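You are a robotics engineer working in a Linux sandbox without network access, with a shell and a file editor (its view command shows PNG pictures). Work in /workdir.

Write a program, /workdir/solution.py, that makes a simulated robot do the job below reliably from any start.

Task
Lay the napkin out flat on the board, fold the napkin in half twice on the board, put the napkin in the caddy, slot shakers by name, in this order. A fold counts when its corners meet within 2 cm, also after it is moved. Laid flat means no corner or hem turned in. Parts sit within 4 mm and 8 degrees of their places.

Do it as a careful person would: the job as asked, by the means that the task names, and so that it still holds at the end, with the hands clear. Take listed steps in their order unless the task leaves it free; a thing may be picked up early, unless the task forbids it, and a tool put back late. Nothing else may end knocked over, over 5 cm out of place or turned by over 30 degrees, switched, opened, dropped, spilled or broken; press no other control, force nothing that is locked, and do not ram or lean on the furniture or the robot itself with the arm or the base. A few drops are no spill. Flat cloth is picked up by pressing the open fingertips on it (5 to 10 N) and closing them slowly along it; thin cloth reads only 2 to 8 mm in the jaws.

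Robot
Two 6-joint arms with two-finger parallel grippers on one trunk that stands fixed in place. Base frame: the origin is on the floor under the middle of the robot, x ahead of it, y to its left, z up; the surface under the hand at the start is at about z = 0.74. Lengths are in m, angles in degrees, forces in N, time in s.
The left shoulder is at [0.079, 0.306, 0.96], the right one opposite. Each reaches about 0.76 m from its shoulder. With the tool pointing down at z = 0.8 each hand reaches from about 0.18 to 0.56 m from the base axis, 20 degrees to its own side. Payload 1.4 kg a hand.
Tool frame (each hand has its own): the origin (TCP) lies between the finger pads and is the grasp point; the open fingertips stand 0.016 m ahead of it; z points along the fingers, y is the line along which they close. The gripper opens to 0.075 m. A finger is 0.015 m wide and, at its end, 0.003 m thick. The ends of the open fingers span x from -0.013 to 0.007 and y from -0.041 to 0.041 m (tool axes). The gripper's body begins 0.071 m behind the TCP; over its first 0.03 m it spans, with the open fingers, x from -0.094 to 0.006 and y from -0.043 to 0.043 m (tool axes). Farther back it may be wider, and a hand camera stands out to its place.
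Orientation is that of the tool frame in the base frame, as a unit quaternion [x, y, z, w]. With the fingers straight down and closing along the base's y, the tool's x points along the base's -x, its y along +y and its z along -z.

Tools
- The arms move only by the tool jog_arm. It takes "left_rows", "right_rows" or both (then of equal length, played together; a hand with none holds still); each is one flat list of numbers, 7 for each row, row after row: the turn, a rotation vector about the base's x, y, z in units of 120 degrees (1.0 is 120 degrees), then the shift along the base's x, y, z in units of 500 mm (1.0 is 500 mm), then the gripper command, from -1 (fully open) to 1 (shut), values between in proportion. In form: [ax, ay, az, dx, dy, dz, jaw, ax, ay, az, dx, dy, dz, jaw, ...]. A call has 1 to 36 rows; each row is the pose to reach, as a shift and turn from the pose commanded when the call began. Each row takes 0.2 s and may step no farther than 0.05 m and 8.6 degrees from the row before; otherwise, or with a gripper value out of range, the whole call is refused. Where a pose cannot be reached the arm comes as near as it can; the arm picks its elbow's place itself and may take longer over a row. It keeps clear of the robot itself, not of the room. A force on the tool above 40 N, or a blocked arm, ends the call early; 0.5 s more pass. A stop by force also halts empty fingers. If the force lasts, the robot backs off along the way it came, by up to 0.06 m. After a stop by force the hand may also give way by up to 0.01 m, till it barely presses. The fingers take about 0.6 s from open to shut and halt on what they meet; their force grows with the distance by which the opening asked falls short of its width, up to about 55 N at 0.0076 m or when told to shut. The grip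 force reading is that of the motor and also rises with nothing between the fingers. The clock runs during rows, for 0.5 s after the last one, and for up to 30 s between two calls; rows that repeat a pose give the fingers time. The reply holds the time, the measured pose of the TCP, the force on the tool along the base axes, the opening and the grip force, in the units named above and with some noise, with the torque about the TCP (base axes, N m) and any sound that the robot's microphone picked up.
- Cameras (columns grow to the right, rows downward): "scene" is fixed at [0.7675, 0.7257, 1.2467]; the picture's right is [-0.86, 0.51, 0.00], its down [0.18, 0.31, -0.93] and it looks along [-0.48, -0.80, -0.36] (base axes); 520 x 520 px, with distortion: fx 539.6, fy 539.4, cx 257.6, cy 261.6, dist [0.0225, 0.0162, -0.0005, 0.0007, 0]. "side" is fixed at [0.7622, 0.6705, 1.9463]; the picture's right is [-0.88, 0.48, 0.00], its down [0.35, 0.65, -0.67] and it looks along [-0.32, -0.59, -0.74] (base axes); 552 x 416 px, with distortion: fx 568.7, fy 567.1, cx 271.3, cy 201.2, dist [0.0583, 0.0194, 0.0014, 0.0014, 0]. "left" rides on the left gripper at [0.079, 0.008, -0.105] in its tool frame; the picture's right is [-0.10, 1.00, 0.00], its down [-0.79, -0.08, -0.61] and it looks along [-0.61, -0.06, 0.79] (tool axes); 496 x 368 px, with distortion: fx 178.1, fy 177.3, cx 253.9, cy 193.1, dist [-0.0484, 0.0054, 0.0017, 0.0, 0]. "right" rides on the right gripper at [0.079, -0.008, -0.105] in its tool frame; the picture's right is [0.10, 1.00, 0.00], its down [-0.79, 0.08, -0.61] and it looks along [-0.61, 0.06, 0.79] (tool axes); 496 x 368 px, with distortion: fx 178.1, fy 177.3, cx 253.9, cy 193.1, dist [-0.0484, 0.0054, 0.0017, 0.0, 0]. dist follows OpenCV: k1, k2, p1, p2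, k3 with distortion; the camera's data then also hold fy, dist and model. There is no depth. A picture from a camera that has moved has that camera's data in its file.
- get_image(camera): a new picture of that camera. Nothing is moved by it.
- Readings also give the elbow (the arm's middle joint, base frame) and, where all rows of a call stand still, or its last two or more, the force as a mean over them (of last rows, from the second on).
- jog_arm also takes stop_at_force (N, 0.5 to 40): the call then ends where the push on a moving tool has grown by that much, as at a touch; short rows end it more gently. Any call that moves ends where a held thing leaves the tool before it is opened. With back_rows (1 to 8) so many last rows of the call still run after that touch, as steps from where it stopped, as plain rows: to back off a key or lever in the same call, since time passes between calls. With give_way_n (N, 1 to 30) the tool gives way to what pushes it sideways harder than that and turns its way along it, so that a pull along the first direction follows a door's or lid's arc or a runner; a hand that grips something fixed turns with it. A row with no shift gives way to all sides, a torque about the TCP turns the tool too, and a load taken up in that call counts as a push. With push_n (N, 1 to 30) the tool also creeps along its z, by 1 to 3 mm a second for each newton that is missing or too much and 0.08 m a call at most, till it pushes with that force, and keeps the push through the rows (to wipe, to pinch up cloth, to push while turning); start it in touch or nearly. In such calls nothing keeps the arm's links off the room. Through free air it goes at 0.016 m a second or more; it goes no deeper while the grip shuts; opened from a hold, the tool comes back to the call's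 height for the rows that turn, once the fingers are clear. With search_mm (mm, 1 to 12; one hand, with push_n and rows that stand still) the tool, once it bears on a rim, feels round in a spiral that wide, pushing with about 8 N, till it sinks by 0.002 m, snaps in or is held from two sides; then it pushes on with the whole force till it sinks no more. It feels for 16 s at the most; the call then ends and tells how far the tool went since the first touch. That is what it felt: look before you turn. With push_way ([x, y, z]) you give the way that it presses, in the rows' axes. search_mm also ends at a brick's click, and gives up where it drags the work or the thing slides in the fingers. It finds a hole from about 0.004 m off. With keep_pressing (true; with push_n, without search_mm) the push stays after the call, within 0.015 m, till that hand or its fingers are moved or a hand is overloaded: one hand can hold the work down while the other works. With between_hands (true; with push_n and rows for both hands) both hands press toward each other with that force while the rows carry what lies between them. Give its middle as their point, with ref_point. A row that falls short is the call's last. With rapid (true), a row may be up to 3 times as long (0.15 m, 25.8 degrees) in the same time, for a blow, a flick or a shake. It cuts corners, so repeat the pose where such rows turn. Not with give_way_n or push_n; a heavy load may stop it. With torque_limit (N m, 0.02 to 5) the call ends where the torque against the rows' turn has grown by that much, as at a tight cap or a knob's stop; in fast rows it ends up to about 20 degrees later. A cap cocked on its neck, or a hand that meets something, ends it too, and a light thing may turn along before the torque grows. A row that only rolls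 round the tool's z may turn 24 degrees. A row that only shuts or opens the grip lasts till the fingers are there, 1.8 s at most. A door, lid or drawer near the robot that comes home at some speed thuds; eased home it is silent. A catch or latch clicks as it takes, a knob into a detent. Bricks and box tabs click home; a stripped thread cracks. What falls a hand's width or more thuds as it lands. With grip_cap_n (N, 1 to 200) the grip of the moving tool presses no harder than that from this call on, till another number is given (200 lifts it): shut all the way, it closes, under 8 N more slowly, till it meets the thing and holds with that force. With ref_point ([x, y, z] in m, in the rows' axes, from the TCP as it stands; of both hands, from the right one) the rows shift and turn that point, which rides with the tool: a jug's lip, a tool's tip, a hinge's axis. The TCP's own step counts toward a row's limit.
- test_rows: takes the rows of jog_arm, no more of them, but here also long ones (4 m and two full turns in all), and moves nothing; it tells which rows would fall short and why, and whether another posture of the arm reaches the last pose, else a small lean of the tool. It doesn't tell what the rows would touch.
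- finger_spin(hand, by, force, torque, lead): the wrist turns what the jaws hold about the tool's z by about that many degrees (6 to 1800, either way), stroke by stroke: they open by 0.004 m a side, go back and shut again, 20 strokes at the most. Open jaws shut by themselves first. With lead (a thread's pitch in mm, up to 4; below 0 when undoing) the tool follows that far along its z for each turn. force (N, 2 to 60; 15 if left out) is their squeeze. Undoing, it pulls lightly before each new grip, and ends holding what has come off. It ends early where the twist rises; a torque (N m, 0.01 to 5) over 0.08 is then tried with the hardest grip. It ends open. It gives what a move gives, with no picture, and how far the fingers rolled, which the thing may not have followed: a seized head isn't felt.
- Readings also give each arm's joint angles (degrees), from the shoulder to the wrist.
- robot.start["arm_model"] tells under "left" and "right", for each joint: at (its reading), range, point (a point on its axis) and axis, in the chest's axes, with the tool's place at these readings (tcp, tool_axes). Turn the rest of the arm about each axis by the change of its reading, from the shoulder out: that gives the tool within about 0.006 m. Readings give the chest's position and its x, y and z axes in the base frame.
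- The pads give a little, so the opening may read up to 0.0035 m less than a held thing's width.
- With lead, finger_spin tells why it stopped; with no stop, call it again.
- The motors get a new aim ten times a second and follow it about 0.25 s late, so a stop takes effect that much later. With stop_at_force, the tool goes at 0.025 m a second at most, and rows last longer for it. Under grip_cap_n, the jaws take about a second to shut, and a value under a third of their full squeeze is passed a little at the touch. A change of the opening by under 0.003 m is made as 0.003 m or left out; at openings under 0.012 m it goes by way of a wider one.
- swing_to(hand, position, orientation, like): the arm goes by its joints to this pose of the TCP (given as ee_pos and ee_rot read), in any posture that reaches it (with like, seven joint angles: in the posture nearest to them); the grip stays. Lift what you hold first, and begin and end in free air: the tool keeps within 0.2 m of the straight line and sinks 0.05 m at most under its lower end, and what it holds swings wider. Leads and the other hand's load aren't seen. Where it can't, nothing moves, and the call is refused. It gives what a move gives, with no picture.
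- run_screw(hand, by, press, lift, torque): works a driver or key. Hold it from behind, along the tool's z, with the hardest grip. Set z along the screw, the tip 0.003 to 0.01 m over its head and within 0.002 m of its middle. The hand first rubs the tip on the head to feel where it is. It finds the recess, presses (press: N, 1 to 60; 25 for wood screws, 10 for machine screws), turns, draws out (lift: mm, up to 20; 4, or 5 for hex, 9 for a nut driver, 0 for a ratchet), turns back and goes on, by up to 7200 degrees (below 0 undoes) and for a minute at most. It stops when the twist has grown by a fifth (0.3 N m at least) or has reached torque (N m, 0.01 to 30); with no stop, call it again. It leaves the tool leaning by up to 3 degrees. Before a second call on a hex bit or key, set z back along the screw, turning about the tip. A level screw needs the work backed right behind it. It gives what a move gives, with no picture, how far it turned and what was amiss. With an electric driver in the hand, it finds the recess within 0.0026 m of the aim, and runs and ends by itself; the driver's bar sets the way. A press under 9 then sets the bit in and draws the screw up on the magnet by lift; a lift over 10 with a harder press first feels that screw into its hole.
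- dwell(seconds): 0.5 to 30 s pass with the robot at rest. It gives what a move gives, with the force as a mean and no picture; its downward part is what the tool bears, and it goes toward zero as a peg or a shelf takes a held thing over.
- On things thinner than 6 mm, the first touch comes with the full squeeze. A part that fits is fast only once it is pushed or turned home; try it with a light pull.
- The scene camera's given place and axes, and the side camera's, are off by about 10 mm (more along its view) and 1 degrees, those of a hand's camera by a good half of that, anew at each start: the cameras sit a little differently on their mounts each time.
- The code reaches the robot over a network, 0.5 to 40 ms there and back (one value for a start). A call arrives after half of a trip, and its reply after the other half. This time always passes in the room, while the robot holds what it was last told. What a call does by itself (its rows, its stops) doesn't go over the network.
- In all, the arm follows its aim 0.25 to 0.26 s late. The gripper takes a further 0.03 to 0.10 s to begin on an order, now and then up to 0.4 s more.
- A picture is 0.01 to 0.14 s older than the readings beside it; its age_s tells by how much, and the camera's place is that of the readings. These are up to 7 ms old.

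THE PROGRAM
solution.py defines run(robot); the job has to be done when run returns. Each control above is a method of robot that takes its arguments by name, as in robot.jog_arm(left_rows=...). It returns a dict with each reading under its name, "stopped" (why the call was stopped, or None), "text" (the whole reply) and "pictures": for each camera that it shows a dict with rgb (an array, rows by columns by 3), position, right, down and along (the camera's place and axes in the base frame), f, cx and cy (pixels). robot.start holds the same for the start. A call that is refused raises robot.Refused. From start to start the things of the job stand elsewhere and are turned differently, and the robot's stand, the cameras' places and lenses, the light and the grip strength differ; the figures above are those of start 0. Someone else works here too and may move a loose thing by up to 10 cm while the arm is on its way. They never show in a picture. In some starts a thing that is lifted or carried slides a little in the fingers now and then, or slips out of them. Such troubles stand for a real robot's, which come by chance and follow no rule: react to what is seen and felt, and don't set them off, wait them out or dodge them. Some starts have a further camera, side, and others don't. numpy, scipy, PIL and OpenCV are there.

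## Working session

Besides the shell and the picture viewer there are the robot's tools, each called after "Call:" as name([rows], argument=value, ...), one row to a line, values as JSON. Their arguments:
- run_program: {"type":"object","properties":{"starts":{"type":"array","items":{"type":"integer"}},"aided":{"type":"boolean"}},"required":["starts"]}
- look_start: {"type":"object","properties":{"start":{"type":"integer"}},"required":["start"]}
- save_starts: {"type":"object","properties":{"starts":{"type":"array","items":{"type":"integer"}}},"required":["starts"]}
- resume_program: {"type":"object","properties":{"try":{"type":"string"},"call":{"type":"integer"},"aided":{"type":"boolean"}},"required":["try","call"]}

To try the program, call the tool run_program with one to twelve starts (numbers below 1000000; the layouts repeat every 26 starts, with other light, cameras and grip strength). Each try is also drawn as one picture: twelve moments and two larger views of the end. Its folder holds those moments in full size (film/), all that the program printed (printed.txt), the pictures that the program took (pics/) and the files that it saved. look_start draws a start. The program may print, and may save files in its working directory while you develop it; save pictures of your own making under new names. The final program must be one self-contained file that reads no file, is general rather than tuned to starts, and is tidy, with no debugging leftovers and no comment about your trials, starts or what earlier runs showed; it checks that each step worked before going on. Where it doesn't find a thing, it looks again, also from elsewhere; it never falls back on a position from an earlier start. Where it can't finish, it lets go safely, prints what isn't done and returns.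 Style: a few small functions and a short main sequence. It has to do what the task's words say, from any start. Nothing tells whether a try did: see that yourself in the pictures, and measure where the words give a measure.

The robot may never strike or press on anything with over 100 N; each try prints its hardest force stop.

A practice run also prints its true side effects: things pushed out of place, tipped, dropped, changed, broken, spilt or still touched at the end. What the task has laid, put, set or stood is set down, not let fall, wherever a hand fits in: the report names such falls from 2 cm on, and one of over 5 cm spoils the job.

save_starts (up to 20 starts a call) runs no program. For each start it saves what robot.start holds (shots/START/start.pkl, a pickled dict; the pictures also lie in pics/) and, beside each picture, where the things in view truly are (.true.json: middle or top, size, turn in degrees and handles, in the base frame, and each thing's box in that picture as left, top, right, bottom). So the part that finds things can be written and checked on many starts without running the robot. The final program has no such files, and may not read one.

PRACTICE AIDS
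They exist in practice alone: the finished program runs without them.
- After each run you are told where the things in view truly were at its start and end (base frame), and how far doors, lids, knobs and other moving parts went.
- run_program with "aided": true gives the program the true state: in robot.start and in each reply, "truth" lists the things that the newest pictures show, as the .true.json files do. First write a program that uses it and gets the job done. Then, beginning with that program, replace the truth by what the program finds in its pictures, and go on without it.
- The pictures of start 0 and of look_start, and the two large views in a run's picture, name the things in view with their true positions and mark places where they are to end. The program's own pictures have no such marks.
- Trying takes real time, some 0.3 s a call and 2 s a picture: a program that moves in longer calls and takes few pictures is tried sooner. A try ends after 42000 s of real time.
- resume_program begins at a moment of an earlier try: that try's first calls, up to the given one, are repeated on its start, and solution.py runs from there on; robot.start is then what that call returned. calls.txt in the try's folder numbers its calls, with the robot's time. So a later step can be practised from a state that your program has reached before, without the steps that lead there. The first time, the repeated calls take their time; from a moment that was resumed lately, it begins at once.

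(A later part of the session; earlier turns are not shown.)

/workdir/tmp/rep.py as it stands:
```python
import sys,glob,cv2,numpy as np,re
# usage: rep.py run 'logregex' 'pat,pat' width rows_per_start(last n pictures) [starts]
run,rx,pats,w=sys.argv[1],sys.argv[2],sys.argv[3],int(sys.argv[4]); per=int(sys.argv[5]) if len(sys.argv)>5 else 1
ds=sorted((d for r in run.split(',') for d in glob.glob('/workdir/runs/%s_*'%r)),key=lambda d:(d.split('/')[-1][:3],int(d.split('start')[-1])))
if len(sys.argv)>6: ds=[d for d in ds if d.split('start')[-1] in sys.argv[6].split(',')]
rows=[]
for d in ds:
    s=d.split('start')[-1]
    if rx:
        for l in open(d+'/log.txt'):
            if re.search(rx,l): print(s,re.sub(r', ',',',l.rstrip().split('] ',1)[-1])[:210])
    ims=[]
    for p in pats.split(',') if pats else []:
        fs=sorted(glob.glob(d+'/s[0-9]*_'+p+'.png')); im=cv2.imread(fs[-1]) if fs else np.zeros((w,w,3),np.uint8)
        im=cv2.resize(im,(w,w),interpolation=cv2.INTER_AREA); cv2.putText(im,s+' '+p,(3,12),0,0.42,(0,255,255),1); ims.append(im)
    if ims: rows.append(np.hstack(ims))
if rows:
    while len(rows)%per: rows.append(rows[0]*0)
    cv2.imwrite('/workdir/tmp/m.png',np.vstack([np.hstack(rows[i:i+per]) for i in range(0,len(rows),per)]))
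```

```bash
cd /workdir; cat exp/p7.py exp/p10.py exp/p11.py | cut -c1-240; for r in 08[0-9] 09[0-9]; do :; done; grep -l "ridge\|fold_middle\|'mid" runs/0[89]*/log.txt 2>/dev/null | head -30
```

```text
def fold_middle(rig, strip, V):
    C = strip.corners; bite = V.get("bite", 0.06)
    near, far = (C[1] + C[2]) / 2, (C[0] + C[3]) / 2; along = unit(C[1] - C[2]); inward = np.cross(along, UP)
    centre = near + V.get("f", 0.5) * ((far - near) @ inward) * inward
    hand = min(HANDS, key=lambda hand: max(rig.distance(hand, centre + y * along) for y in (0.06, -0.14)))
    pinch = Pinch(centre - bite / 2 * along, centre + bite / 2 * along, 0)
    if pick_up(rig, {hand: pinch}):
        snap2("held", hand); probe("held"); L = NAPKIN_SIDE / 2 - bite / 2
        P = lambda y, z: tool_pose(centre + y * along + z * UP, pinch.heading)
        if V.get("low"):
            rig.go({hand: [P(0, 0.06), P(0, L - 0.01)]}, 0.1); probe("top"); steps = [(-0.04, L - 0.01), (-0.1, L - 0.04), (-0.15, 0.04), (-0.165, 0.02)]
        else:
            rig.go({hand: [P(0, 0.08), P(0.01, L + 0.03), P(0.07, L + 0.035)]}, 0.1); probe("top"); steps = [(0.045, L - 0.005), (-0.025, L - 0.05), (-0.1, 0.025), (-0.13, 0.018)]
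        rig.go({hand: [P(y, z) for y, z in steps]}, V.get("speed", 0.1)); probe("down"); snap2("down", hand)
    rig.grip({hand: 0.03}, rows=3); rig.rise([hand], CLEAR_Z, 0.1)
def fold_flip(rig, strip, V):
    C = strip.corners; along = unit(C[1] - C[2]); inward = np.cross(along, UP); hand = "right"; h = V.get("h", 0.012)
    if "yaw" in V:
        m = C[2] + V["inset"] * unit(along + inward); a = unit(inward - along); pinch = Pinch(m - 0.0225 * a, m + 0.0225 * a, 45); a = m
        offset = V["inset"] * unit(inward - along)
    else:
        start = strip.outline[np.linalg.norm(strip.outline - (C[2] + V["f"] * (C[3] - C[2])), axis=1).argmin()]
        pinch = hem_pinch(start, np.cross(unit(C[3] - C[2]), UP), V["d"], 0, 0.003); a = at_height(pinch.first, BOARD_Z)
        offset = (np.linalg.norm(start - C[2]) - 0.006) * inward - (V["d"] + 0.012) * along
    if pick_up(rig, {hand: pinch}):
        snap2("held", hand); probe("held"); end = C[1]
        def P(t):
            b = end + offset; mid, L = (a + b) / 2, (b - a) / 2
            return tool_pose(mid - L * np.cos(t) + (h + V.get("k", 0.95) * np.linalg.norm(L) * np.sin(t)) * UP, pinch.heading + V.get("yaw", 0) * np.clip(t / np.pi * 2 - 0.5, 0, 1))
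        rig.go({hand: [P(t) for t in np.radians([20, 45, 70, 90])]}, 0.1); probe("top")
        rig.go({hand: [P(t) for t in np.radians([105, 120, 140, 165, 180])]}, 0.1); rig.settle({hand: rig.eased(hand, P(np.pi))}, 0.002)
        probe("down"); snap2("down", hand)
    rig.grip({hand: 0.05}, rows=4); rig.rise([hand], CLEAR_Z, 0.1)
LR = ("ridge", 0.045, 0.012)
VARIANTS = [dict(bite=0.06), dict(bite=0.045, l=LR), dict(bite=0.075), dict(f=0.35, l=LR), dict(f=0.65), dict(low=1, l=LR), dict(bite=0.075, f=0.4, speed=0.2), dict(f=0.2, l=LR),
            dict(flip=1, yaw=90, inset=0.012), dict(flip=1, yaw=-90, inset=0.012, l=LR), dict(flip=1, yaw=0, inset=0.015), dict(flip=1, d=0.036, f=0.35, k=1.0, h=0.02, l=LR)]
def experiment(robot):
    V = VARIANTS[(START // 26 - 1) % len(VARIANTS)]; log("V", V); CAP[0] = 200
    rig = Rig(robot); survey(rig); RIG[:] = [rig]
    n = lay_flat(rig); log("FLAT"); CAP[0] = 300
    n = push_away(rig, n); fold1(rig, n, V); TAG[0] = "strip"; n = see_napkin(rig); result(rig, "strip")
    TAG[0] = "fold2"; (fold_flip if V.get("flip") else fold_middle)(rig, n, V); TAG[0] = "square"; n = see_napkin(rig); result(rig, "square")
def close_on(rig, hand, pinch, force, step):
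    rig.grip({hand: pinch.bite}, rows=7, **pressing(force))
    steps = np.r_[np.linspace(1, 0, int(pinch.bite / step) + 1), 0, 0, 0]
    if rig.jog({hand: pinch.rows(pinch.bite * steps)}, **pressing(force)): rig.grip({hand: 0.0}, rows=3)
def ridge(rig, hand, pinch, V):
    board = board_top(rig); T = pinch.pose(rig, hand); rig.openings[hand] = pinch.bite
    rig.travel({hand: shifted(T, 0.05 * UP)}); rig.look(hand)
    above = {hand: shifted(board_top(rig) @ np.linalg.inv(board) @ T, 0.013 * UP)}
    rig.go(above, 0.1); rig.settle(above); probe("above")
    close_on(rig, hand, pinch, V.get("force", 7), V.get("step", 0.0042)); log("closed", rig.gap(hand), "tilt", round(np.degrees(np.arccos(-T[2, 2]))))
    snap2("shut", hand); probe("shut")
    if rig.gap(hand) > 0.0048 or V.get("twice"):
        rig.grip({hand: V.get("twice", 0.03)}, rows=4); close_on(rig, hand, Pinch(pinch.middle - V.get("twice", 0.03) / 2 * pinch.across, pinch.middle + V.get("twice", 0.03) / 2 * pinch.across, 0), 7, 0.0042); log("closed again", rig.gap(ha
    rig.rise([hand], BOARD_Z + 0.024, 0.05)
    return holds_cloth(rig, [hand])
def fold_middle(rig, n, V):
    C = n.corners; bite = V.get("bite", 0.075)
    near, far = (C[1] + C[2]) / 2, (C[0] + C[3]) / 2; along = unit(C[1] - C[2] + C[0] - C[3]); inward = np.cross(along, UP); f = V.get("f", 0.42)
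    centre = (near + far) / 2 + (f - 0.5) * ((far - near) @ inward) * inward
    goal = onto_board(rig, centre - 0.12 * along, 0.05); way = -along
    hand = min(HANDS, key=lambda hand: max(rig.distance(hand, p) for p in (centre + 0.06 * along, goal)))
    pinch = Pinch(centre - bite / 2 * along, centre + bite / 2 * along, 0); log("centre", ((centre - board_top(rig)[:3, 3]) * 1000).round(), hand)
    if not ridge(rig, hand, pinch, V): return let_go(rig, {hand: pinch})
    probe("held2"); snap2("held2", hand)
    L = NAPKIN_SIDE / 2 - bite / 2; extra = V.get("extra", 0.04); h = V.get("h", 0.01); R = rig.tool(hand)[:3, :3]
    P = lambda at: pose(at - R @ TIP, R)
    land = goal - (L + extra) * way
    rig.go({hand: [P(at) for at in (centre + 0.08 * UP, centre + (L + 0.03) * UP, land - 0.03 * way + (L + 0.035) * UP)]}, 0.1); probe("top2")
    steps = [(0, L), (0.07, L - 0.045), (L + 0.005, 0.025), (L + 0.02, h + 0.002), (L + extra, h)]
    rig.go({hand: [P(land + s * way + z * UP) for s, z in steps]}, V.get("speed", 0.12)); probe("down2"); snap2("down2", hand)
    rig.grip({hand: 0.02}, rows=3)
    rig.go({hand: [shifted(rig.tool(hand), s * way + z * UP) for s, z in ((0.012, 0.008), (0.04, 0.018), (0.045, 0.05))]}, 0.08)
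def flip(rig, strip, V):
    d, h = V.get("d", 0.028), V.get("h", 0.01); C = strip.corners
    along = unit(C[1] - C[2] + C[0] - C[3]); inward = np.cross(along, UP)
    start = strip.outline[np.linalg.norm(strip.outline - (C[2] + V.get("f", 0.42) * (C[3] - C[2])), axis=1).argmin()]
    pinch = hem_pinch(start, -along, d, 0, V.get("slope", 0.004)); a = at_height(pinch.first, BOARD_Z)
    end = strip.outline[np.linalg.norm(strip.outline - (C[1] + ((start - C[2]) @ inward) * inward), axis=1).argmin()]
    b = end - (d + V.get("short", 0.0)) * along
    hand = min(HANDS, key=lambda hand: max(rig.distance(hand, p) for p in (a, b))); log("flip", hand, ((np.array([start, end]) - board_top(rig)[:3, 3]) * 1000).round())
    def shot(tag): snap2(tag, hand); probe(tag)
    if pick_up(rig, {hand: pinch}):
        shot("held2")
        def P(t):
            mid, L = (a + b) / 2, (b - a) / 2
            return tool_pose(mid - L * np.cos(t) + (h + V.get("k", 0.9) * np.linalg.norm(L) * np.sin(t)) * UP, pinch.heading)
        rig.go({hand: [P(t) for t in np.radians([20, 45, 70, 90])]}, 0.12); probe("top2")
        rig.go({hand: [P(t) for t in np.radians([105, 120, 140, 165, 180])]}, 0.1); rig.settle({hand: rig.eased(hand, P(np.pi))}, 0.002)
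        shot("down2")
    rig.jog({hand: pinch.rows(np.r_[0, np.linspace(0.013, 0.04, 4), 0.04])}); rig.rise([hand], CLEAR_Z, 0.1)
VARIANTS = [dict(f=0.5), dict(f=0.42), dict(f=0.375), dict(f=0.5, force=10, step=0.003), dict(f=0.42, force=10, step=0.003), dict(f=0.45, twice=0.03), dict(f=0.45, force=5), dict(f=0.45, twice=0.02, speed=0.06),
            dict(flip=1, f=0.5, d=0.026), dict(flip=1, f=0.4, d=0.026), dict(flip=1, f=0.5, d=0.03, k=0.8), dict(flip=1, f=0.375, d=0.023, k=0.8)]
def experiment(robot):
    V = VARIANTS[(START // 26 - 1) % len(VARIANTS)]; log("V", V); CAP[0] = 170
    rig = Rig(robot); survey(rig); RIG[:] = [rig]
    n = lay_flat(rig); log("FLAT"); CAP[0] = 280
    n = push_away(rig, n); fold1(rig, n, V); TAG[0] = "strip"; n = see_napkin(rig); result(rig, "strip")
    TAG[0] = "fold2"; (flip if V.get("flip") else fold_middle)(rig, n, V); TAG[0] = "square"; n = see_napkin(rig); result(rig, "square")
def close_on(rig, hand, bite, to, force=10, step=0.003):
    rig.grip({hand: bite}, rows=7, **pressing(force))
    ops = np.r_[np.linspace(bite, to, int((bite - to) / step) + 1)[1:], to, to, to]
    if rig.jog({hand: [(np.zeros(6), o) for o in ops]}, **pressing(force)): rig.grip({hand: to}, rows=3)
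def ridge(rig, hand, pinch, V):
    board = board_top(rig); T = pinch.pose(rig, hand); rig.openings[hand] = V.get("pre", pinch.bite)
    rig.travel({hand: shifted(T, 0.05 * UP)}); rig.look(hand)
    above = {hand: shifted(board_top(rig) @ np.linalg.inv(board) @ T, 0.013 * UP)}
    rig.go(above, 0.1); rig.settle(above)
    if V.get("pre"):
        close_on(rig, hand, V["pre"], 0.022, 7); rig.go(above, 0.05); rig.grip({hand: pinch.bite}, rows=3); rig.settle(above); snap2("pre", hand)
    for k in range(3):
        close_on(rig, hand, pinch.bite, 0.0); log("closed", rig.gap(hand)); snap2("shut", hand); probe("shut")
        if rig.gap(hand) < 0.0048: break
        rig.grip({hand: pinch.bite}, rows=14, **pressing(7)); rig.go(above, 0.05); rig.settle(above); probe("reopened"); snap2("reopened", hand)
    rig.rise([hand], BOARD_Z + 0.024, 0.05)
    return holds_cloth(rig, [hand])
GENTLE = [(0, 0.175), (0.13, 0.115), (0.235, 0.014), (0.26, 0.012)]
STEEP = [(0.03, 0.19), (0.21, 0.014), (0.26, 0.012)]
LANDINGS = dict(a=(STEEP, 0.12, -1, 0), b=(GENTLE, 0.12, -1, 0), c=(GENTLE, 0.24, -1, 0), d=(GENTLE, 0.12, 1, 0), e=(GENTLE, 0.12, 1, 35), f=(STEEP, 0.05, -1, 0))
def fold_middle(rig, n, V):
    C = n.corners; bite = 0.075
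    near, far = (C[1] + C[2]) / 2, (C[0] + C[3]) / 2; along = unit(C[1] - C[2] + C[0] - C[3]); f = V.get("f", 0.42)
    centre = near + f * (far - near); hand = "left"
    pinch = Pinch(centre - bite / 2 * along, centre + bite / 2 * along, 0); log("centre", ((centre - board_top(rig)[:3, 3]) * 1000).round(), hand)
    if not ridge(rig, hand, pinch, V): return let_go(rig, {hand: pinch})
    B = board_top(rig)[:3, 3]; rig.go({hand: shifted(rig.tool(hand), 0.06 * UP)}, 0.1)
    for name in V["order"]:
        steps, speed, sign, lean = LANDINGS[name]; way = sign * LEFT
        P = lambda s, z: leaned(tool_pose(at_height([centre[0], B[1]], BOARD_Z + z) + (s - 0.13) * way, 0), -sign * np.radians(lean) * AHEAD)
        rig.go({hand: [tool_pose(at_height(rig.tip(hand), BOARD_Z + 0.19), 0), P(steps[0][0], 0.19), P(*steps[0])]}, 0.15); rig.grip({hand: 0.0}, rows=3); probe("top" + name)
        rig.go({hand: [P(s, z) for s, z in steps[1:]]}, speed); probe("down" + name)
    snap2("down2", hand)
    rig.jog({hand: [(np.r_[way * o / 2, 0, 0, 0], o) for o in (0.013, 0.03, 0.045, 0.06, 0.075, 0.075)]}); probe("opened")
    rig.rise([hand], CLEAR_Z, 0.08)
ORDERS = ["abcde", "bcdef", "cdefa", "defab", "efabc", "fabcd"]
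def experiment(robot):
    k = (START // 26 - 1) % 12; V = dict(order=ORDERS[k % 6], f=(0.38, 0.45)[k // 6]); CAP[0] = 170
    if k % 2: V["pre"] = 0.042
    if k % 3 == 1: V["p"] = dict(first="left")
    if k % 3 == 2: V["p"] = dict(inset=0.026, bite=0.056)
    PAR.update(V.get("p", {})); log("V", V)
    rig = Rig(robot); survey(rig); RIG[:] = [rig]
    n = lay_flat(rig); log("FLAT"); CAP[0] = 330
    while not fold_by_corners(rig, push_away(rig, n)): n = lay_flat(rig)
    TAG[0] = "strip"; n = see_napkin(rig); result(rig, "strip")
    TAG[0] = "fold2"; fold_middle(rig, n, V); TAG[0] = "square"; n = see_napkin(rig); result(rig, "square")
runs/095_start236/log.txt
runs/095_start262/log.txt
runs/096_start418/log.txt
runs/096_start444/log.txt
runs/096_start470/log.txt
runs/096_start574/log.txt
runs/097_start678/log.txt
runs/097_start730/log.txt
runs/097_start782/log.txt
runs/097_start834/log.txt
runs/097_start886/log.txt
runs/097_start938/log.txt
```

```bash
cd /workdir; for r in 096 097 098 099 100 101 102 103; do echo "== $r"; grep -h "\] V " runs/${r}_*/log.txt 2>/dev/null | head -3 | cut -c1-120; done; python3 tmp/rep.py 102,103 '\] V |=strip|=square|#top|#down' '' 200 | cut -c1-190 | head -120
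```

```text
== 096
[0 0s] V {'r': ('diag', 0.018, 0), 'd': 0.035}
[0 0s] V {'r': ('diag', 0.022, 0), 'd': 0.03}
[0 0s] V {'r': ('diag', 0.014, 0), 'd': 0.025}
== 097
[0 0s] V {'bite': 0.06}
[0 0s] V {'bite': 0.045, 'l': ('ridge', 0.045, 0.012)}
[0 0s] V {'bite': 0.075}
== 098
[0 0s] V {'bite': 0.035, 'bite2': 0.07}
[0 0s] V {'sign': 1, 'bite': 0.035, 'bite2': 0.07}
[0 0s] V {'inset': 0.05, 'f': 0.5}
== 099
[0 0s] V {'d': 0.038}
== 100
[0 0s] V {'d': 0.03, 'slope': 0}
== 101
[0 0s] V {'d': 0.022, 'slope': 0.004}
== 102
[0 0s] V {'f': 0.5}
[0 0s] V {'f': 0.42}
[0 0s] V {'f': 0.375}
== 103
[0 0s] V {'order': 'abcde', 'f': 0.38}
[0 0s] V {'order': 'bcdef', 'f': 0.38, 'pre': 0.042, 'p': {'first': 'left'}}
[0 0s] V {'order': 'cdefa', 'f': 0.38, 'p': {'inset': 0.026, 'bite': 0.056}}
1276 V {'f': 0.5}
1276 =strip [[-84,-176,1],[-130,132,1],[-133,122,1],[-101,-173,20]] pairs [[17,-3,-19],[3,10,0]] spread 311 open 0.48 top 20
1276 #top2 [[-34,26,1],[-73,28,1],[-108,61,12],[-96,-8,23]] tips [[-51,56,147],[-239,-593,205]] [0.0083,0.0453]
1276 #down2 [[-61,23,12],[-62,13,1],[-108,-6,1],[-65,-81,0]] tips [[-33,-127,14],[-239,-593,205]] [0.0083,0.0453]
1276 =square [[-61,19,14],[-64,12,0],[-116,-24,1],[-66,-83,0]] pairs [[3,7,14],[-50,59,1]] spread 103 open 0.28 top 24
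1302 V {'f': 0.42}
1302 =strip [[-126,-155,1],[-120,161,1],[-122,152,1],[-120,-150,2]] pairs [[-6,-5,-1],[2,9,0]] spread 316 open 0.5 top 15
1302 #top2 [[-123,42,16],[-130,89,17],[-146,98,45],[-123,43,32]] tips [[-60,82,145],[-238,-595,207]] [0.0034,0.0454]
1302 #down2 [[-127,1,1],[-119,15,1],[-139,-6,1],[-120,-23,0]] tips [[-55,-108,16],[-238,-596,207]] [0.0034,0.0454]
1302 =square [[-127,-4,1],[-123,5,1],[-144,-23,1],[-121,-27,0]] pairs [[-4,-9,0],[-23,4,1]] spread 34 open 0.27 top 32
1328 V {'f': 0.375}
1328 =strip [[-124,-165,1],[-117,152,1],[-123,137,1],[-113,-163,8]] pairs [[-11,-2,-7],[6,15,0]] spread 317 open 0.5 top 26
1328 #top2 [[-121,98,9],[-135,100,34],[-134,102,42],[-123,69,17]] tips [[-67,72,144],[-238,-598,207]] [0.0032,0.0452]
1328 #down2 [[-143,6,1],[-140,-8,6],[-143,-15,10],[-133,-30,0]] tips [[-65,-115,13],[-238,-598,207]] [0.0032,0.0452]
1328 =square [[-142,2,1],[-139,-10,13],[-145,-27,10],[-133,-30,0]] pairs [[-3,12,-12],[-12,3,10]] spread 33 open 0.27 top 21
1354 V {'f': 0.5,'force': 10,'step': 0.003}
1354 =strip [[-129,-146,1],[-117,167,1],[-116,156,12],[-122,-142,2]] pairs [[-7,-4,-1],[-1,11,-11]] spread 313 open 0.5 top 25
1354 #top2 [[-109,81,16],[-110,93,22],[-116,106,49],[-119,69,36]] tips [[-43,84,159],[-237,-595,207]] [0.0027,0.0454]
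1354 #down2 [[-107,34,1],[-107,36,2],[-115,23,15],[-126,-10,22]] tips [[-51,-101,17],[-237,-595,207]] [0.0027,0.0454]
1354 =square [[-107,31,2],[-107,31,3],[-138,-14,21],[-129,-27,9]] pairs [[0,0,-1],[-9,13,12]] spread 62 open 0.29 top 27
1380 V {'f': 0.42,'force': 10,'step': 0.003}
1380 =strip [[-106,-195,1],[-129,120,1],[-135,105,1],[-111,-192,9]] pairs [[5,-3,-8],[6,15,0]] spread 315 open 0.5 top 15
1380 #top2 [[-111,-4,1],[-110,33,0],[-125,54,14],[-111,-18,16]] tips [[-63,40,140],[-238,-594,205]] [0.003,0.0452]
1380 #down2 [[-119,-16,1],[-101,-9,1],[-117,-23,2],[-116,-49,1]] tips [[-41,-141,15],[-238,-594,205]] [0.003,0.0452]
1380 =square [[-121,-25,1],[-104,-22,2],[-121,-45,1],[-116,-55,2]] pairs [[-17,-3,-1],[-5,10,-1]] spread 35 open 0.26 top 29
1406 V {'f': 0.45,'twice': 0.03}
1406 =strip [[-164,-182,1],[-106,131,1],[4,130,1],[-153,-135,2]] pairs [[-11,-47,-1],[-110,1,0]] spread 354 open 0.53 top 30
1406 #top2 [[-124,52,9],[-118,50,11],[-43,58,8],[-112,5,56]] tips [[-44,39,145],[-237,-593,207]] [0.0026,0.0448]
1406 #down2 [[-146,-7,1],[-135,-3,2],[-58,-9,1],[-130,-71,1]] tips [[-88,-146,13],[-237,-593,207]] [0.0028,0.0448]
1406 =square [[-147,-7,2],[-138,-5,2],[-66,-12,1],[-129,-71,1]] pairs [[-9,-2,0],[63,59,0]] spread 87 open 0.28 top 41
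1432 V {'f': 0.45,'force': 5}
1432 =strip [[-134,-161,1],[-143,150,1],[-141,146,2],[-111,-63,20]] pairs [[-23,-98,-19],[-2,4,-1]] spread 311 open 0.49 top 30
1432 #top2 [[-114,-38,1],[-118,19,1],[-140,57,27],[-123,72,28]] tips [[-75,75,149],[-237,-595,207]] [0.0078,0.0454]
1432 #down2 [[-114,-63,0],[-116,4,1],[-129,-4,7],[-121,4,9]] tips [[-64,-113,15],[-237,-595,207]] [0.0078,0.0454]
1432 =square [[-114,-63,0],[-116,4,1],[-129,-4,7],[-121,5,7]] pairs [[15,-59,-7],[5,-1,-6]] spread 68 open 0.23 top 48
1458 V {'f': 0.45,'twice': 0.02,'speed': 0.06}
1458 =strip [[-142,-154,1],[-127,164,1],[-132,157,1],[-138,-146,2]] pairs [[-4,-8,-1],[5,7,0]] spread 318 open 0.51 top 15
1458 #top2 [[-135,77,8],[-128,97,12],[-138,115,28],[-134,61,23]] tips [[-65,83,147],[-236,-591,208]] [0.0025,0.0448]
1458 #down2 [[-133,29,1],[-124,34,1],[-135,22,2],[-138,9,2]] tips [[-68,-103,12],[-236,-591,208]] [0.0025,0.0448]
1458 =square [[-131,25,1],[-122,29,1],[-149,-6,1],[-136,6,2]] pairs [[-9,-4,0],[-13,-12,-1]] spread 44 open 0.28 top 30
1484 V {'flip': 1,'f': 0.5,'d': 0.026}
1510 V {'flip': 1,'f': 0.4,'d': 0.026}
1510 =strip [[-140,-148,1],[-116,165,1],[-123,152,1],[-130,-149,2]] pairs [[-10,1,-1],[7,13,0]] spread 314 open 0.5 top 14
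1510 #top2 [[-142,-153,1],[-117,159,1],[-126,144,1],[-124,11,126]] tips [[-69,20,114],[-239,-594,209]] [0.0012,0.0453]
1510 #down2 [[-189,-58,1],[-117,159,1],[-127,144,1],[-103,135,3]] tips [[-55,138,9],[-239,-594,209]] [0.0012,0.0453]
1510 =square [[-188,-69,1],[-117,159,1],[-127,144,1],[-77,159,32]] pairs [[-61,-213,0],[-40,0,-31]] spread 254 open 0.37 top 36
1536 V {'flip': 1,'f': 0.5,'d': 0.03,'k': 0.8}
1562 V {'flip': 1,'f': 0.375,'d': 0.023,'k': 0.8}
1562 =strip [[-82,-179,1],[-108,133,1],[-105,119,2],[-91,-178,8]] pairs [[9,-1,-7],[-3,14,-1]] spread 313 open 0.47 top 26
1562 =square [[-72,-197,1],[-109,119,1],[-107,105,2],[-92,-196,3]] pairs [[20,-1,-2],[-2,14,-1]] spread 317 open 0.48 top 25
1588 V {'order': 'abcde','f': 0.38}
1588 =strip [[-128,-162,1],[-109,155,1],[-110,154,6],[-143,-148,3]] pairs [[15,-14,-2],[1,1,-5]] spread 317 open 0.52 top 15
1588 #topa [[-104,77,72],[-106,104,52],[-107,115,60],[-117,65,89]] tips [[-64,100,193],[-236,-596,207]] [0.0031,0.0451]
1588 #downa [[-112,-26,1],[-78,-23,1],[-115,3,1],[-123,-53,1]] tips [[-62,-125,18],[-236,-596,207]] [0.0031,0.0451]
1588 #topb [[-111,102,56],[-99,111,55],[-120,135,40],[-113,89,68]] tips [[-69,126,172],[-236,-596,207]] [0.0031,0.0451]
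1588 #downb [[-111,-20,1],[-87,-18,1],[-115,5,1],[-124,-50,1]] tips [[-63,-124,16],[-236,-596,207]] [0.0031,0.0451]
1588 #topc [[-116,116,56],[-99,111,52],[-118,137,40],[-110,91,67]] tips [[-65,126,171],[-236,-596,207]] [0.0031,0.0451]
1588 #downc [[-113,-21,1],[-90,-20,1],[-128,-2,1],[-124,-55,1]] tips [[-66,-125,16],[-236,-596,207]] [0.0031,0.0451]
1588 #topd [[-92,-141,40],[-79,-148,40],[-95,-117,24],[-99,-147,54]] tips [[-67,-130,165],[-236,-596,207]] [0.0031,0.0451]
1588 #downd [[-129,24,4],[-102,16,22],[-134,17,4],[-134,35,4]] tips [[-66,125,16],[-236,-596,207]] [0.0031,0.0451]
1588 #tope [[-115,-128,57],[-98,-140,50],[-111,-117,37],[-121,-134,76]] tips [[-64,-124,172],[-236,-596,207]] [0.0031,0.0451]
1588 #downe [[-121,23,8],[-106,13,21],[-120,11,3],[-127,34,4]] tips [[-67,128,15],[-236,-596,207]] [0.0031,0.0451]
1588 =square [[-121,22,8],[-107,13,21],[-120,11,3],[-127,32,4]] pairs [[6,-10,4],[13,2,18]] spread 32 open 0.27 top 30
1614 V {'order': 'bcdef','f': 0.38,'pre': 0.042,'p': {'first': 'left'}}
1614 =strip [[-101,-177,1],[-107,139,1],[-129,115,1],[-103,-182,10]] pairs [[2,5,-9],[22,24,0]] spread 321 open 0.51 top 21
1614 #topb [[-118,111,86],[-73,129,17],[-108,147,37],[-123,103,97]] tips [[-55,130,181],[-239,-594,208]] [0.0038,0.0448]
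1614 #downb [[-120,-47,1],[-85,37,1],[-110,18,1],[-133,-84,1]] tips [[-55,-124,16],[-239,-594,208]] [0.0038,0.0448]
1614 #topc [[-118,115,75],[-78,133,7],[-111,148,28],[-118,97,86]] tips [[-57,126,171],[-239,-594,208]] [0.0038,0.0448]
1614 #downc [[-120,-47,1],[-87,34,1],[-113,14,1],[-129,-77,1]] tips [[-55,-126,16],[-239,-594,208]] [0.0038,0.0448]
1614 #topd [[-95,-136,63],[-46,-129,6],[-81,-119,17],[-102,-152,75]] tips [[-58,-130,172],[-239,-594,208]] [0.0038,0.0448]
1614 #downd [[-124,33,2],[-78,-35,1],[-125,-6,5],[-131,38,2]] tips [[-57,125,10],[-239,-594,208]] [0.0038,0.0448]
1614 #tope [[-119,-149,79],[-84,-130,7],[-109,-125,22],[-128,-155,95]] tips [[-56,-124,172],[-239,-594,208]] [0.0038,0.0448]
1614 #downe [[-118,34,2],[-83,-30,1],[-120,-5,4],[-130,48,2]] tips [[-57,129,15],[-239,-594,208]] [0.0038,0.0448]
1614 #topf [[-111,87,89],[-73,103,25],[-105,110,42],[-118,72,101]] tips [[-58,100,190],[-239,-594,208]] [0.0038,0.0448]
1614 #downf [[-116,-45,1],[-75,29,3],[-114,16,1],[-130,-69,1]] tips [[-55,-128,12],[-239,-594,208]] [0.0038,0.0448]
1614 =square [[-114,-41,1],[-74,30,3],[-117,17,1],[-129,-65,1]] pairs [[15,24,0],[43,13,2]] spread 109 open 0.32 top 38
1640 V {'order': 'cdefa','f': 0.38,'p': {'inset': 0.026,'bite': 0.056}}
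1640 =strip [[-94,-168,1],[-110,147,1],[-100,140,5],[-99,-155,18]] pairs [[5,-13,-17],[-10,7,-4]] spread 314 open 0.47 top 26
1640 #topc [[-106,131,83],[-91,124,45],[-90,136,51],[-106,104,99]] tips [[-47,129,179],[-236,-593,207]] [0.003,0.0566]
1640 #downc [[-112,-38,1],[-98,6,1],[-100,2,5],[-89,-105,1]] tips [[-49,-124,17],[-236,-593,207]] [0.003,0.0566]
1640 #topd [[-97,-137,70],[-70,-128,32],[-69,-114,35],[-89,-165,91]] tips [[-47,-131,173],[-236,-593,207]] [0.003,0.0566]
1640 #downd [[-122,44,1],[-97,0,9],[-101,12,4],[-89,62,37]] tips [[-50,125,13],[-236,-593,207]] [0.003,0.0566]
1640 #tope [[-113,-114,78],[-99,-128,37],[-94,-123,38],[-107,-153,98]] tips [[-45,-125,171],[-236,-593,207]] [0.003,0.0566]
1640 #downe [[-124,47,1],[-107,4,9],[-104,8,4],[-111,68,29]] tips [[-53,127,14],[-236,-593,207]] [0.003,0.0566]
1640 #topf [[-110,104,96],[-90,103,57],[-82,111,58],[-95,70,113]] tips [[-48,103,190],[-236,-593,207]] [0.003,0.0566]
1640 #downf [[-105,-39,1],[-87,-12,1],[-97,-1,3],[-95,-90,1]] tips [[-48,-128,13],[-236,-593,207]] [0.003,0.0566]
1640 #topa [[-113,91,92],[-80,88,67],[-86,103,52],[-89,60,118]] tips [[-49,96,185],[-236,-593,207]] [0.003,0.0566]
1640 #downa [[-112,-37,1],[-90,-9,1],[-102,2,3],[-97,-88,0]] tips [[-51,-124,16],[-236,-593,207]] [0.003,0.0566]
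1640 =square [[-113,-43,1],[-92,-16,0],[-103,-4,2],[-102,-96,0]] pairs [[-11,53,1],[11,-12,-2]] spread 92 open 0.27 top 34
1666 V {'order': 'defab','f': 0.38,'pre': 0.042}
1666 =strip [[-124,-164,1],[-118,152,1],[-114,150,2],[-142,-154,7]] pairs [[18,-10,-6],[-4,2,-1]] spread 316 open 0.49 top 25
1666 #topd [[-111,-142,59],[-75,-123,25],[-87,-112,26],[-90,-174,83]] tips [[-69,-128,180],[-239,-593,207]] [0.0037,0.0452]
1666 #downd [[-144,24,1],[-105,-16,1],[-124,-8,6],[-97,24,11]] tips [[-73,128,12],[-239,-593,207]] [0.0037,0.0452]
1666 #tope [[-139,-140,62],[-106,-128,18],[-117,-128,20],[-101,-166,82]] tips [[-70,-125,170],[-239,-593,207]] [0.0037,0.0452]
1666 #downe [[-140,21,2],[-104,-19,1],[-125,-10,7],[-99,28,8]] tips [[-75,127,16],[-239,-593,207]] [0.0037,0.0452]
1666 #topf [[-128,86,80],[-100,108,41],[-108,105,43],[-95,63,96]] tips [[-71,102,192],[-239,-593,207]] [0.0037,0.0452]
1666 #downf [[-138,-24,1],[-109,20,1],[-134,14,1],[-104,-67,1]] tips [[-72,-129,15],[-239,-593,207]] [0.0037,0.0452]
1666 #topa [[-133,96,74],[-101,102,34],[-111,99,37],[-105,74,93]] tips [[-72,98,184],[-239,-593,207]] [0.0037,0.0452]
1666 #downa [[-141,-25,1],[-109,21,1],[-139,13,1],[-101,-56,1]] tips [[-74,-127,17],[-239,-593,207]] [0.0037,0.0452]
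1666 #topb [[-140,125,66],[-107,127,25],[-118,128,27],[-107,101,83]] tips [[-72,127,172],[-239,-593,207]] [0.0037,0.0452]
1666 #downb [[-140,-25,1],[-110,21,1],[-137,15,1],[-99,-57,1]] tips [[-70,-126,15],[-239,-593,207]] [0.0037,0.0452]
1666 =square [[-140,-11,1],[-106,33,1],[-136,29,1],[-93,-45,1]] pairs [[-47,34,0],[30,4,0]] spread 85 open 0.29 top 33
1692 V {'order': 'efabc','f': 0.38,'p': {'first': 'left'}}
1692 =strip [[-164,-164,1],[-143,151,1],[-155,137,1],[-157,-163,2]] pairs [[-7,-1,-1],[12,14,0]] spread 315 open 0.52 top 13
1692 #tope [[-150,-129,34],[-159,-106,51],[-113,-91,55],[-141,-146,48]] tips [[-93,-126,173],[-240,-592,207]] [0.0032,0.045]
1692 #downe [[-151,-8,1],[-174,23,1],[-98,44,1],[-145,5,6]] tips [[-95,129,18],[-240,-592,207]] [0.0032,0.045]
1692 #topf [[-155,100,50],[-164,133,77],[-100,131,83],[-147,88,62]] tips [[-95,100,188],[-240,-592,207]] [0.0032,0.045]
1692 #downf [[-163,-3,1],[-178,-15,1],[-113,-18,14],[-156,-28,1]] tips [[-93,-127,15],[-240,-592,207]] [0.0032,0.045]
1692 #topa [[-163,95,50],[-168,133,76],[-115,143,82],[-146,78,55]] tips [[-95,96,185],[-240,-592,207]] [0.0032,0.045]
1692 #downa [[-166,-5,1],[-179,-16,1],[-117,-15,13],[-150,-12,1]] tips [[-94,-126,17],[-240,-592,207]] [0.0032,0.045]
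1692 #topb [[-168,127,37],[-170,168,63],[-119,178,68],[-150,112,40]] tips [[-98,127,170],[-240,-591,207]] [0.0032,0.045]
1692 #downb [[-164,-1,1],[-184,-21,1],[-121,-17,16],[-147,-7,1]] tips [[-92,-126,16],[-240,-591,207]] [0.0032,0.045]
1692 #topc [[-167,121,36],[-170,166,63],[-117,174,67],[-147,109,39]] tips [[-97,126,170],[-240,-591,207]] [0.0032,0.045]
1692 #downc [[-161,2,1],[-184,-19,1],[-120,-15,16],[-144,-5,1]] tips [[-93,-124,17],[-240,-591,207]] [0.0032,0.045]
1692 =square [[-162,-5,1],[-185,-27,1],[-121,-21,14],[-145,-12,1]] pairs [[23,22,0],[24,-9,13]] spread 65 open 0.26 top 40
1718 V {'order': 'fabcd','f': 0.38,'pre': 0.042,'p': {'inset': 0.026,'bite': 0.056}}
1718 =strip [[-123,-157,1],[-111,155,1],[-100,147,2],[-124,-154,4]] pairs [[1,-3,-3],[-11,8,-1]] spread 312 open 0.46 top 24
1718 =square [[-129,-125,1],[-114,168,1],[-108,150,4],[-127,-103,2]] pairs [[-2,-22,-1],[-6,18,-3]] spread 293 open 0.45 top 30
1744 V {'order': 'abcde','f': 0.45}
1744 =strip [[-88,-190,1],[-133,127,1],[-128,114,4],[-97,-171,4]] pairs [[9,-19,-3],[-5,13,-3]] spread 320 open 0.48 top 21
```

```bash
cd /workdir; sed -n 1,18p exp/p19.py | cut -c1-220; sed -n 38,60p exp/p19.py | cut -c1-260; sed -n 113,127p exp/p17.py | cut -c1-220; grep -l "irons" runs/1*/log.txt | head -2; python3 tmp/rep.py 110,111,112 '=square|=iron|=along|=across|=pat' '' 200 | cut -c1-170 | head -70
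```

```text
def open_corner(n, opened=135):
    yaw = opened + wrap(n.yaw + 45 - opened, 90)
    near = n.outline[np.linalg.norm(n.outline - n.farthest(direction(yaw)), axis=1) < 0.06]
    normals = [direction(yaw + a) for a in (45, -45)]
    return at_height(sum((near @ v).max() * v for v in normals), BOARD_Z), unit(sum(normals))
def close_up(rig, point, tag):
    hand = rig.nearer(point); v = rig.look_at(hand, point, 0.85, 0); u = v.project(point).astype(int)
    a = np.pad(np.clip(v.rgb, 0, 255).astype(np.uint8), ((90, 90), (90, 90), (0, 0)))[u[1]:u[1] + 180, u[0]:u[0] + 180]
    if a.size: cv2.imwrite("s%03d_%s.png" % (SPY[0].n, tag), cv2.resize(a, (440, 440), interpolation=cv2.INTER_CUBIC)[..., ::-1])
def iron(rig, n, kind):
    corner, out = open_corner(n); hand = rig.nearer(corner)
    way, inset, width = dict(across=(90, 0.026, 0.05), along=(0, 0.032, 0.05), pat=(90, 0.022, 0))[kind]
    p = corner - inset * out; q = Pinch(p - 0.02 * direction(heading_of(out) + way), p + 0.02 * direction(heading_of(out) + way), rig.bearing(hand, p))
    rig.openings[hand] = 0.0; T = shifted(q.pose(rig, hand), 0.03 * UP)
    rig.travel({hand: T}, BOARD_Z + 0.07); rig.go({hand: shifted(T, -0.012 * UP)}); rig.grip({hand: 0.0}, rows=10, **pressing(4))
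    if width: rig.jog({hand: q.rows(np.r_[0, np.linspace(0.013, width, 8), width])}, **pressing(4))
    rig.rise([hand], BOARD_Z + 0.07, 0.08); probe(kind)
def carry(rig, n, kind):

I1, I2, I3 = ("across", "along"), ("along", "across"), ("pat", "across")
VARIANTS = {2966: dict(span=0.118, lands=2, unlean=0, irons=I1, carry="line"), 2992: dict(span=0.108, lands=2, unlean=1, irons=I2, carry="diamond"), 3018: dict(span=0.128, lands=1, unlean=1, irons=I3, carry="side"),
            2327: dict(span=0.108, lands=1, unlean=0, irons=I3, carry="line"), 2353: dict(span=0.128, lands=2, unlean=1, irons=I1, carry="diamond"), 2379: dict(span=0.118, lands=2, unlean=0, irons=I2, carry="side"),
            2300: dict(span=0.128, lands=2, unlean=0, irons=I2, carry="line"), 2326: dict(span=0.118, lands=1, unlean=1, irons=I3, carry="diamond"), 2352: dict(span=0.108, lands=2, unlean=1, irons=I1, carry="side"),
            2191: dict(span=0.118, lands=2, unlean=1, irons=I3, carry="line"), 2217: dict(span=0.108, lands=2, unlean=0, irons=I1, carry="diamond"), 2243: dict(span=0.128, lands=1, unlean=0, irons=I2, carry="side")}
def experiment(robot):
    V = VARIANTS[START]; log("V", V); CAP[0] = 200; PAR.update(V)
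    rig = Rig(robot); survey(rig); RIG[:] = [rig]
    n = lay_flat(rig); log("FLAT"); CAP[0] = 440
    while not first_fold(rig, push_away(rig, n)): n = lay_flat(rig)
    TAG[0] = "strip"; n = see_napkin(rig); result(rig, "strip")
    n = turn_strip(rig, n)
    while not second_fold(rig, n): TAG[0] = "again"; n = see_napkin(rig); result(rig, "again")
    TAG[0] = "square"; n = see_napkin(rig); result(rig, "square")
    if spread(truth("napkin", "own_corners")) > 70: return
    close_up(rig, open_corner(n)[0], "near1")
    for kind in V["irons"]: iron(rig, n, kind)
    close_up(rig, open_corner(n)[0], "near2")
    TAG[0] = "fixed"; n = see_napkin(rig); result(rig, "fixed")
    carry(rig, n, V["carry"])
def close_up(rig, point, tag):
    hand = rig.nearer(point); v = rig.look_at(hand, point, 0.85, 0); u = v.project(point).astype(int)
    a = np.pad(np.clip(v.rgb, 0, 255).astype(np.uint8), ((90, 90), (90, 90), (0, 0)))[u[1]:u[1] + 180, u[0]:u[0] + 180]
    if a.size: cv2.imwrite("s%03d_%s.png" % (SPY[0].n, tag), cv2.resize(a, (440, 440), interpolation=cv2.INTER_CUBIC)[..., ::-1])
def sweep(rig, n, opened):
    corner, normals = open_corner(n, opened); hand = rig.nearer(corner); rig.openings[hand] = 0.0
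    P = [corner + [x, -0.035, z] for x, z in ((-0.1, 0.03), (-0.09, 0.011), (0.0, 0.01), (0.04, 0.012))]
    rig.travel({hand: tool_pose(P[0], 0)}); rig.go({hand: [tool_pose(p, 0) for p in P[1:]]}, 0.07); rig.rise([hand], BOARD_Z + 0.05)
def iron(rig, n, opened, way, inset):
    corner, normals = open_corner(n, opened); out = unit(sum(normals)); hand = rig.nearer(corner)
    p = corner - inset * out; q = Pinch(p - 0.02 * direction(heading_of(out) + way), p + 0.02 * direction(heading_of(out) + way), rig.bearing(hand, p))
    rig.openings[hand] = 0.0; T = shifted(q.pose(rig, hand), 0.03 * UP)
    rig.travel({hand: T}); rig.go({hand: shifted(T, -0.012 * UP)}); rig.settle({hand: shifted(T, -0.012 * UP)}); rig.grip({hand: 0.0}, rows=10, **pressing(4))
    rig.jog({hand: q.rows(np.r_[0, np.linspace(0.013, 0.05, 8), 0.05])}, **pressing(4)); rig.rise([hand], BOARD_Z + 0.05, 0.08)
def carry(rig, n, opened, V):
runs/112_start2191/log.txt
runs/112_start2217/log.txt
2035 =square [[41,57,3],[-6,123,1],[-15,120,9],[132,103,13]] pairs [[-91,-46,-10],[9,3,-8]] spread 148 open 0.32 top 29
2061 =square [[-106,4,1],[-84,66,1],[-95,20,1],[44,-115,19]] pairs [[-150,119,-18],[11,46,0]] spread 222 open 0.27 top 35
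2087 =square [[39,97,3],[80,124,1],[68,127,1],[71,85,7]] pairs [[-32,12,-4],[12,-3,0]] spread 49 open 0.2 top 43
2170 =square [[-143,40,1],[-130,69,2],[-140,73,1],[-142,29,13]] pairs [[-1,11,-12],[10,-4,1]] spread 46 open 0.25 top 32
2196 =square [[120,96,14],[41,141,1],[50,139,1],[137,77,12]] pairs [[-17,19,2],[-9,2,0]] spread 115 open 0.26 top 46
2197 =square [[-72,65,10],[-77,61,1],[-39,88,1],[-68,46,11]] pairs [[-33,-23,9],[-9,15,-10]] spread 52 open 0.26 top 26
2223 =square [[60,-2,26],[57,104,1],[40,115,1],[109,41,39]] pairs [[-49,-43,-13],[17,-11,0]] spread 120 open 0.2 top 157
2758 =square [[129,-60,29],[30,82,1],[29,77,3],[108,-63,13]] pairs [[21,3,16],[1,5,-2]] spread 175 open 0.33 top 53
2810 =square [[-82,-85,1],[-74,138,1],[-42,188,1],[67,3,15]] pairs [[-149,-88,-14],[-32,-50,0]] spread 276 open 0.39 top 33
2862 =square [[-91,-39,1],[-81,-3,1],[-79,-101,1],[54,-71,7]] pairs [[-10,-36,0],[-133,-30,-6]] spread 151 open 0.27 top 36
2113 =square [[29,-13,3],[-79,-152,1],[-4,106,12],[-9,66,1]] pairs [[108,139,2],[5,40,11]] spread 269 open 0.37 top 33
2139 =square [[-45,54,19],[-35,64,3],[-26,62,1],[-27,45,9]] pairs [[-18,9,10],[-9,2,2]] spread 27 open 0.25 top 40
2165 =square [[-21,63,17],[-33,42,1],[-15,39,1],[-16,56,17]] pairs [[-5,7,0],[-18,3,0]] spread 29 open 0.25 top 36
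2222 =square [[-86,118,5],[-99,118,7],[-104,127,4],[-85,143,2]] pairs [[-1,-25,3],[5,-9,3]] spread 29 open 0.28 top 24
2248 =square [[-71,144,23],[-84,146,1],[-74,167,1],[-76,139,11]] pairs [[5,5,12],[-10,-21,0]] spread 31 open 0.27 top 28
2249 =square [[-1,1,17],[-106,9,5],[-45,90,1],[-72,33,1]] pairs [[44,-89,16],[-34,-24,4]] spread 106 open 0.27 top 40
2274 =square [[-105,153,4],[-127,146,2],[-104,176,4],[-112,158,11]] pairs [[22,7,2],[8,18,-7]] spread 37 open 0.29 top 22
2275 =square [[35,250,-17],[49,249,-21],[-83,136,1],[86,202,4]] pairs [[-14,1,4],[-169,-66,-3]] spread 182 open 0.29 top 33
2301 =square [[-65,70,3],[-112,80,2],[-65,136,3],[-95,71,2]] pairs [[0,-66,0],[-17,9,0]] spread 73 open 0.28 top 37
2888 =square [[-26,-132,13],[-123,-121,1],[-73,-5,8],[-53,-11,2]] pairs [[97,-11,12],[-20,6,6]] spread 135 open 0.31 top 27
2914 =square [[-108,-26,22],[-109,-19,3],[-104,-23,2],[-92,-17,22]] pairs [[-16,-9,0],[-5,4,1]] spread 25 open 0.25 top 38
2940 =square [[-121,-134,10],[-108,-111,1],[-89,-76,1],[-109,-127,3]] pairs [[-12,-7,7],[-19,-35,0]] spread 67 open 0.28 top 23
2191 =square [[-14,62,20],[-6,73,1],[14,66,1],[4,57,18]] pairs [[-18,5,2],[-20,7,0]] spread 34 open 0.26 top 36
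2217 =square [[-16,46,2],[0,55,1],[17,83,1],[-3,37,29]] pairs [[-13,9,-27],[-17,-28,0]] spread 57 open 0.24 top 40
2243 =square [[-13,9,5],[-5,22,1],[13,44,5],[-7,14,6]] pairs [[-6,-5,-1],[-18,-22,-4]] spread 43 open 0.26 top 34
2300 =square [[-64,153,4],[-59,160,6],[-47,162,6],[-61,143,5]] pairs [[-3,10,-1],[-12,-2,0]] spread 23 open 0.25 top 26
2326 =square [[-46,166,12],[-52,148,2],[-44,161,1],[-26,152,28]] pairs [[-20,14,-16],[-8,-13,1]] spread 37 open 0.26 top 36
2327 =square [[-61,153,1],[-60,154,1],[-39,166,8],[-54,141,17]] pairs [[-1,-1,0],[15,25,-9]] spread 30 open 0.21 top 33
2352 =square [[-59,129,17],[-17,163,2],[8,161,1],[-47,115,15]] pairs [[-12,14,2],[-25,2,1]] spread 76 open 0.18 top 52
2353 =square [[-82,100,11],[-64,108,1],[-35,141,6],[-66,101,6]] pairs [[-16,-1,5],[-29,-33,-5]] spread 61 open 0.26 top 35
```

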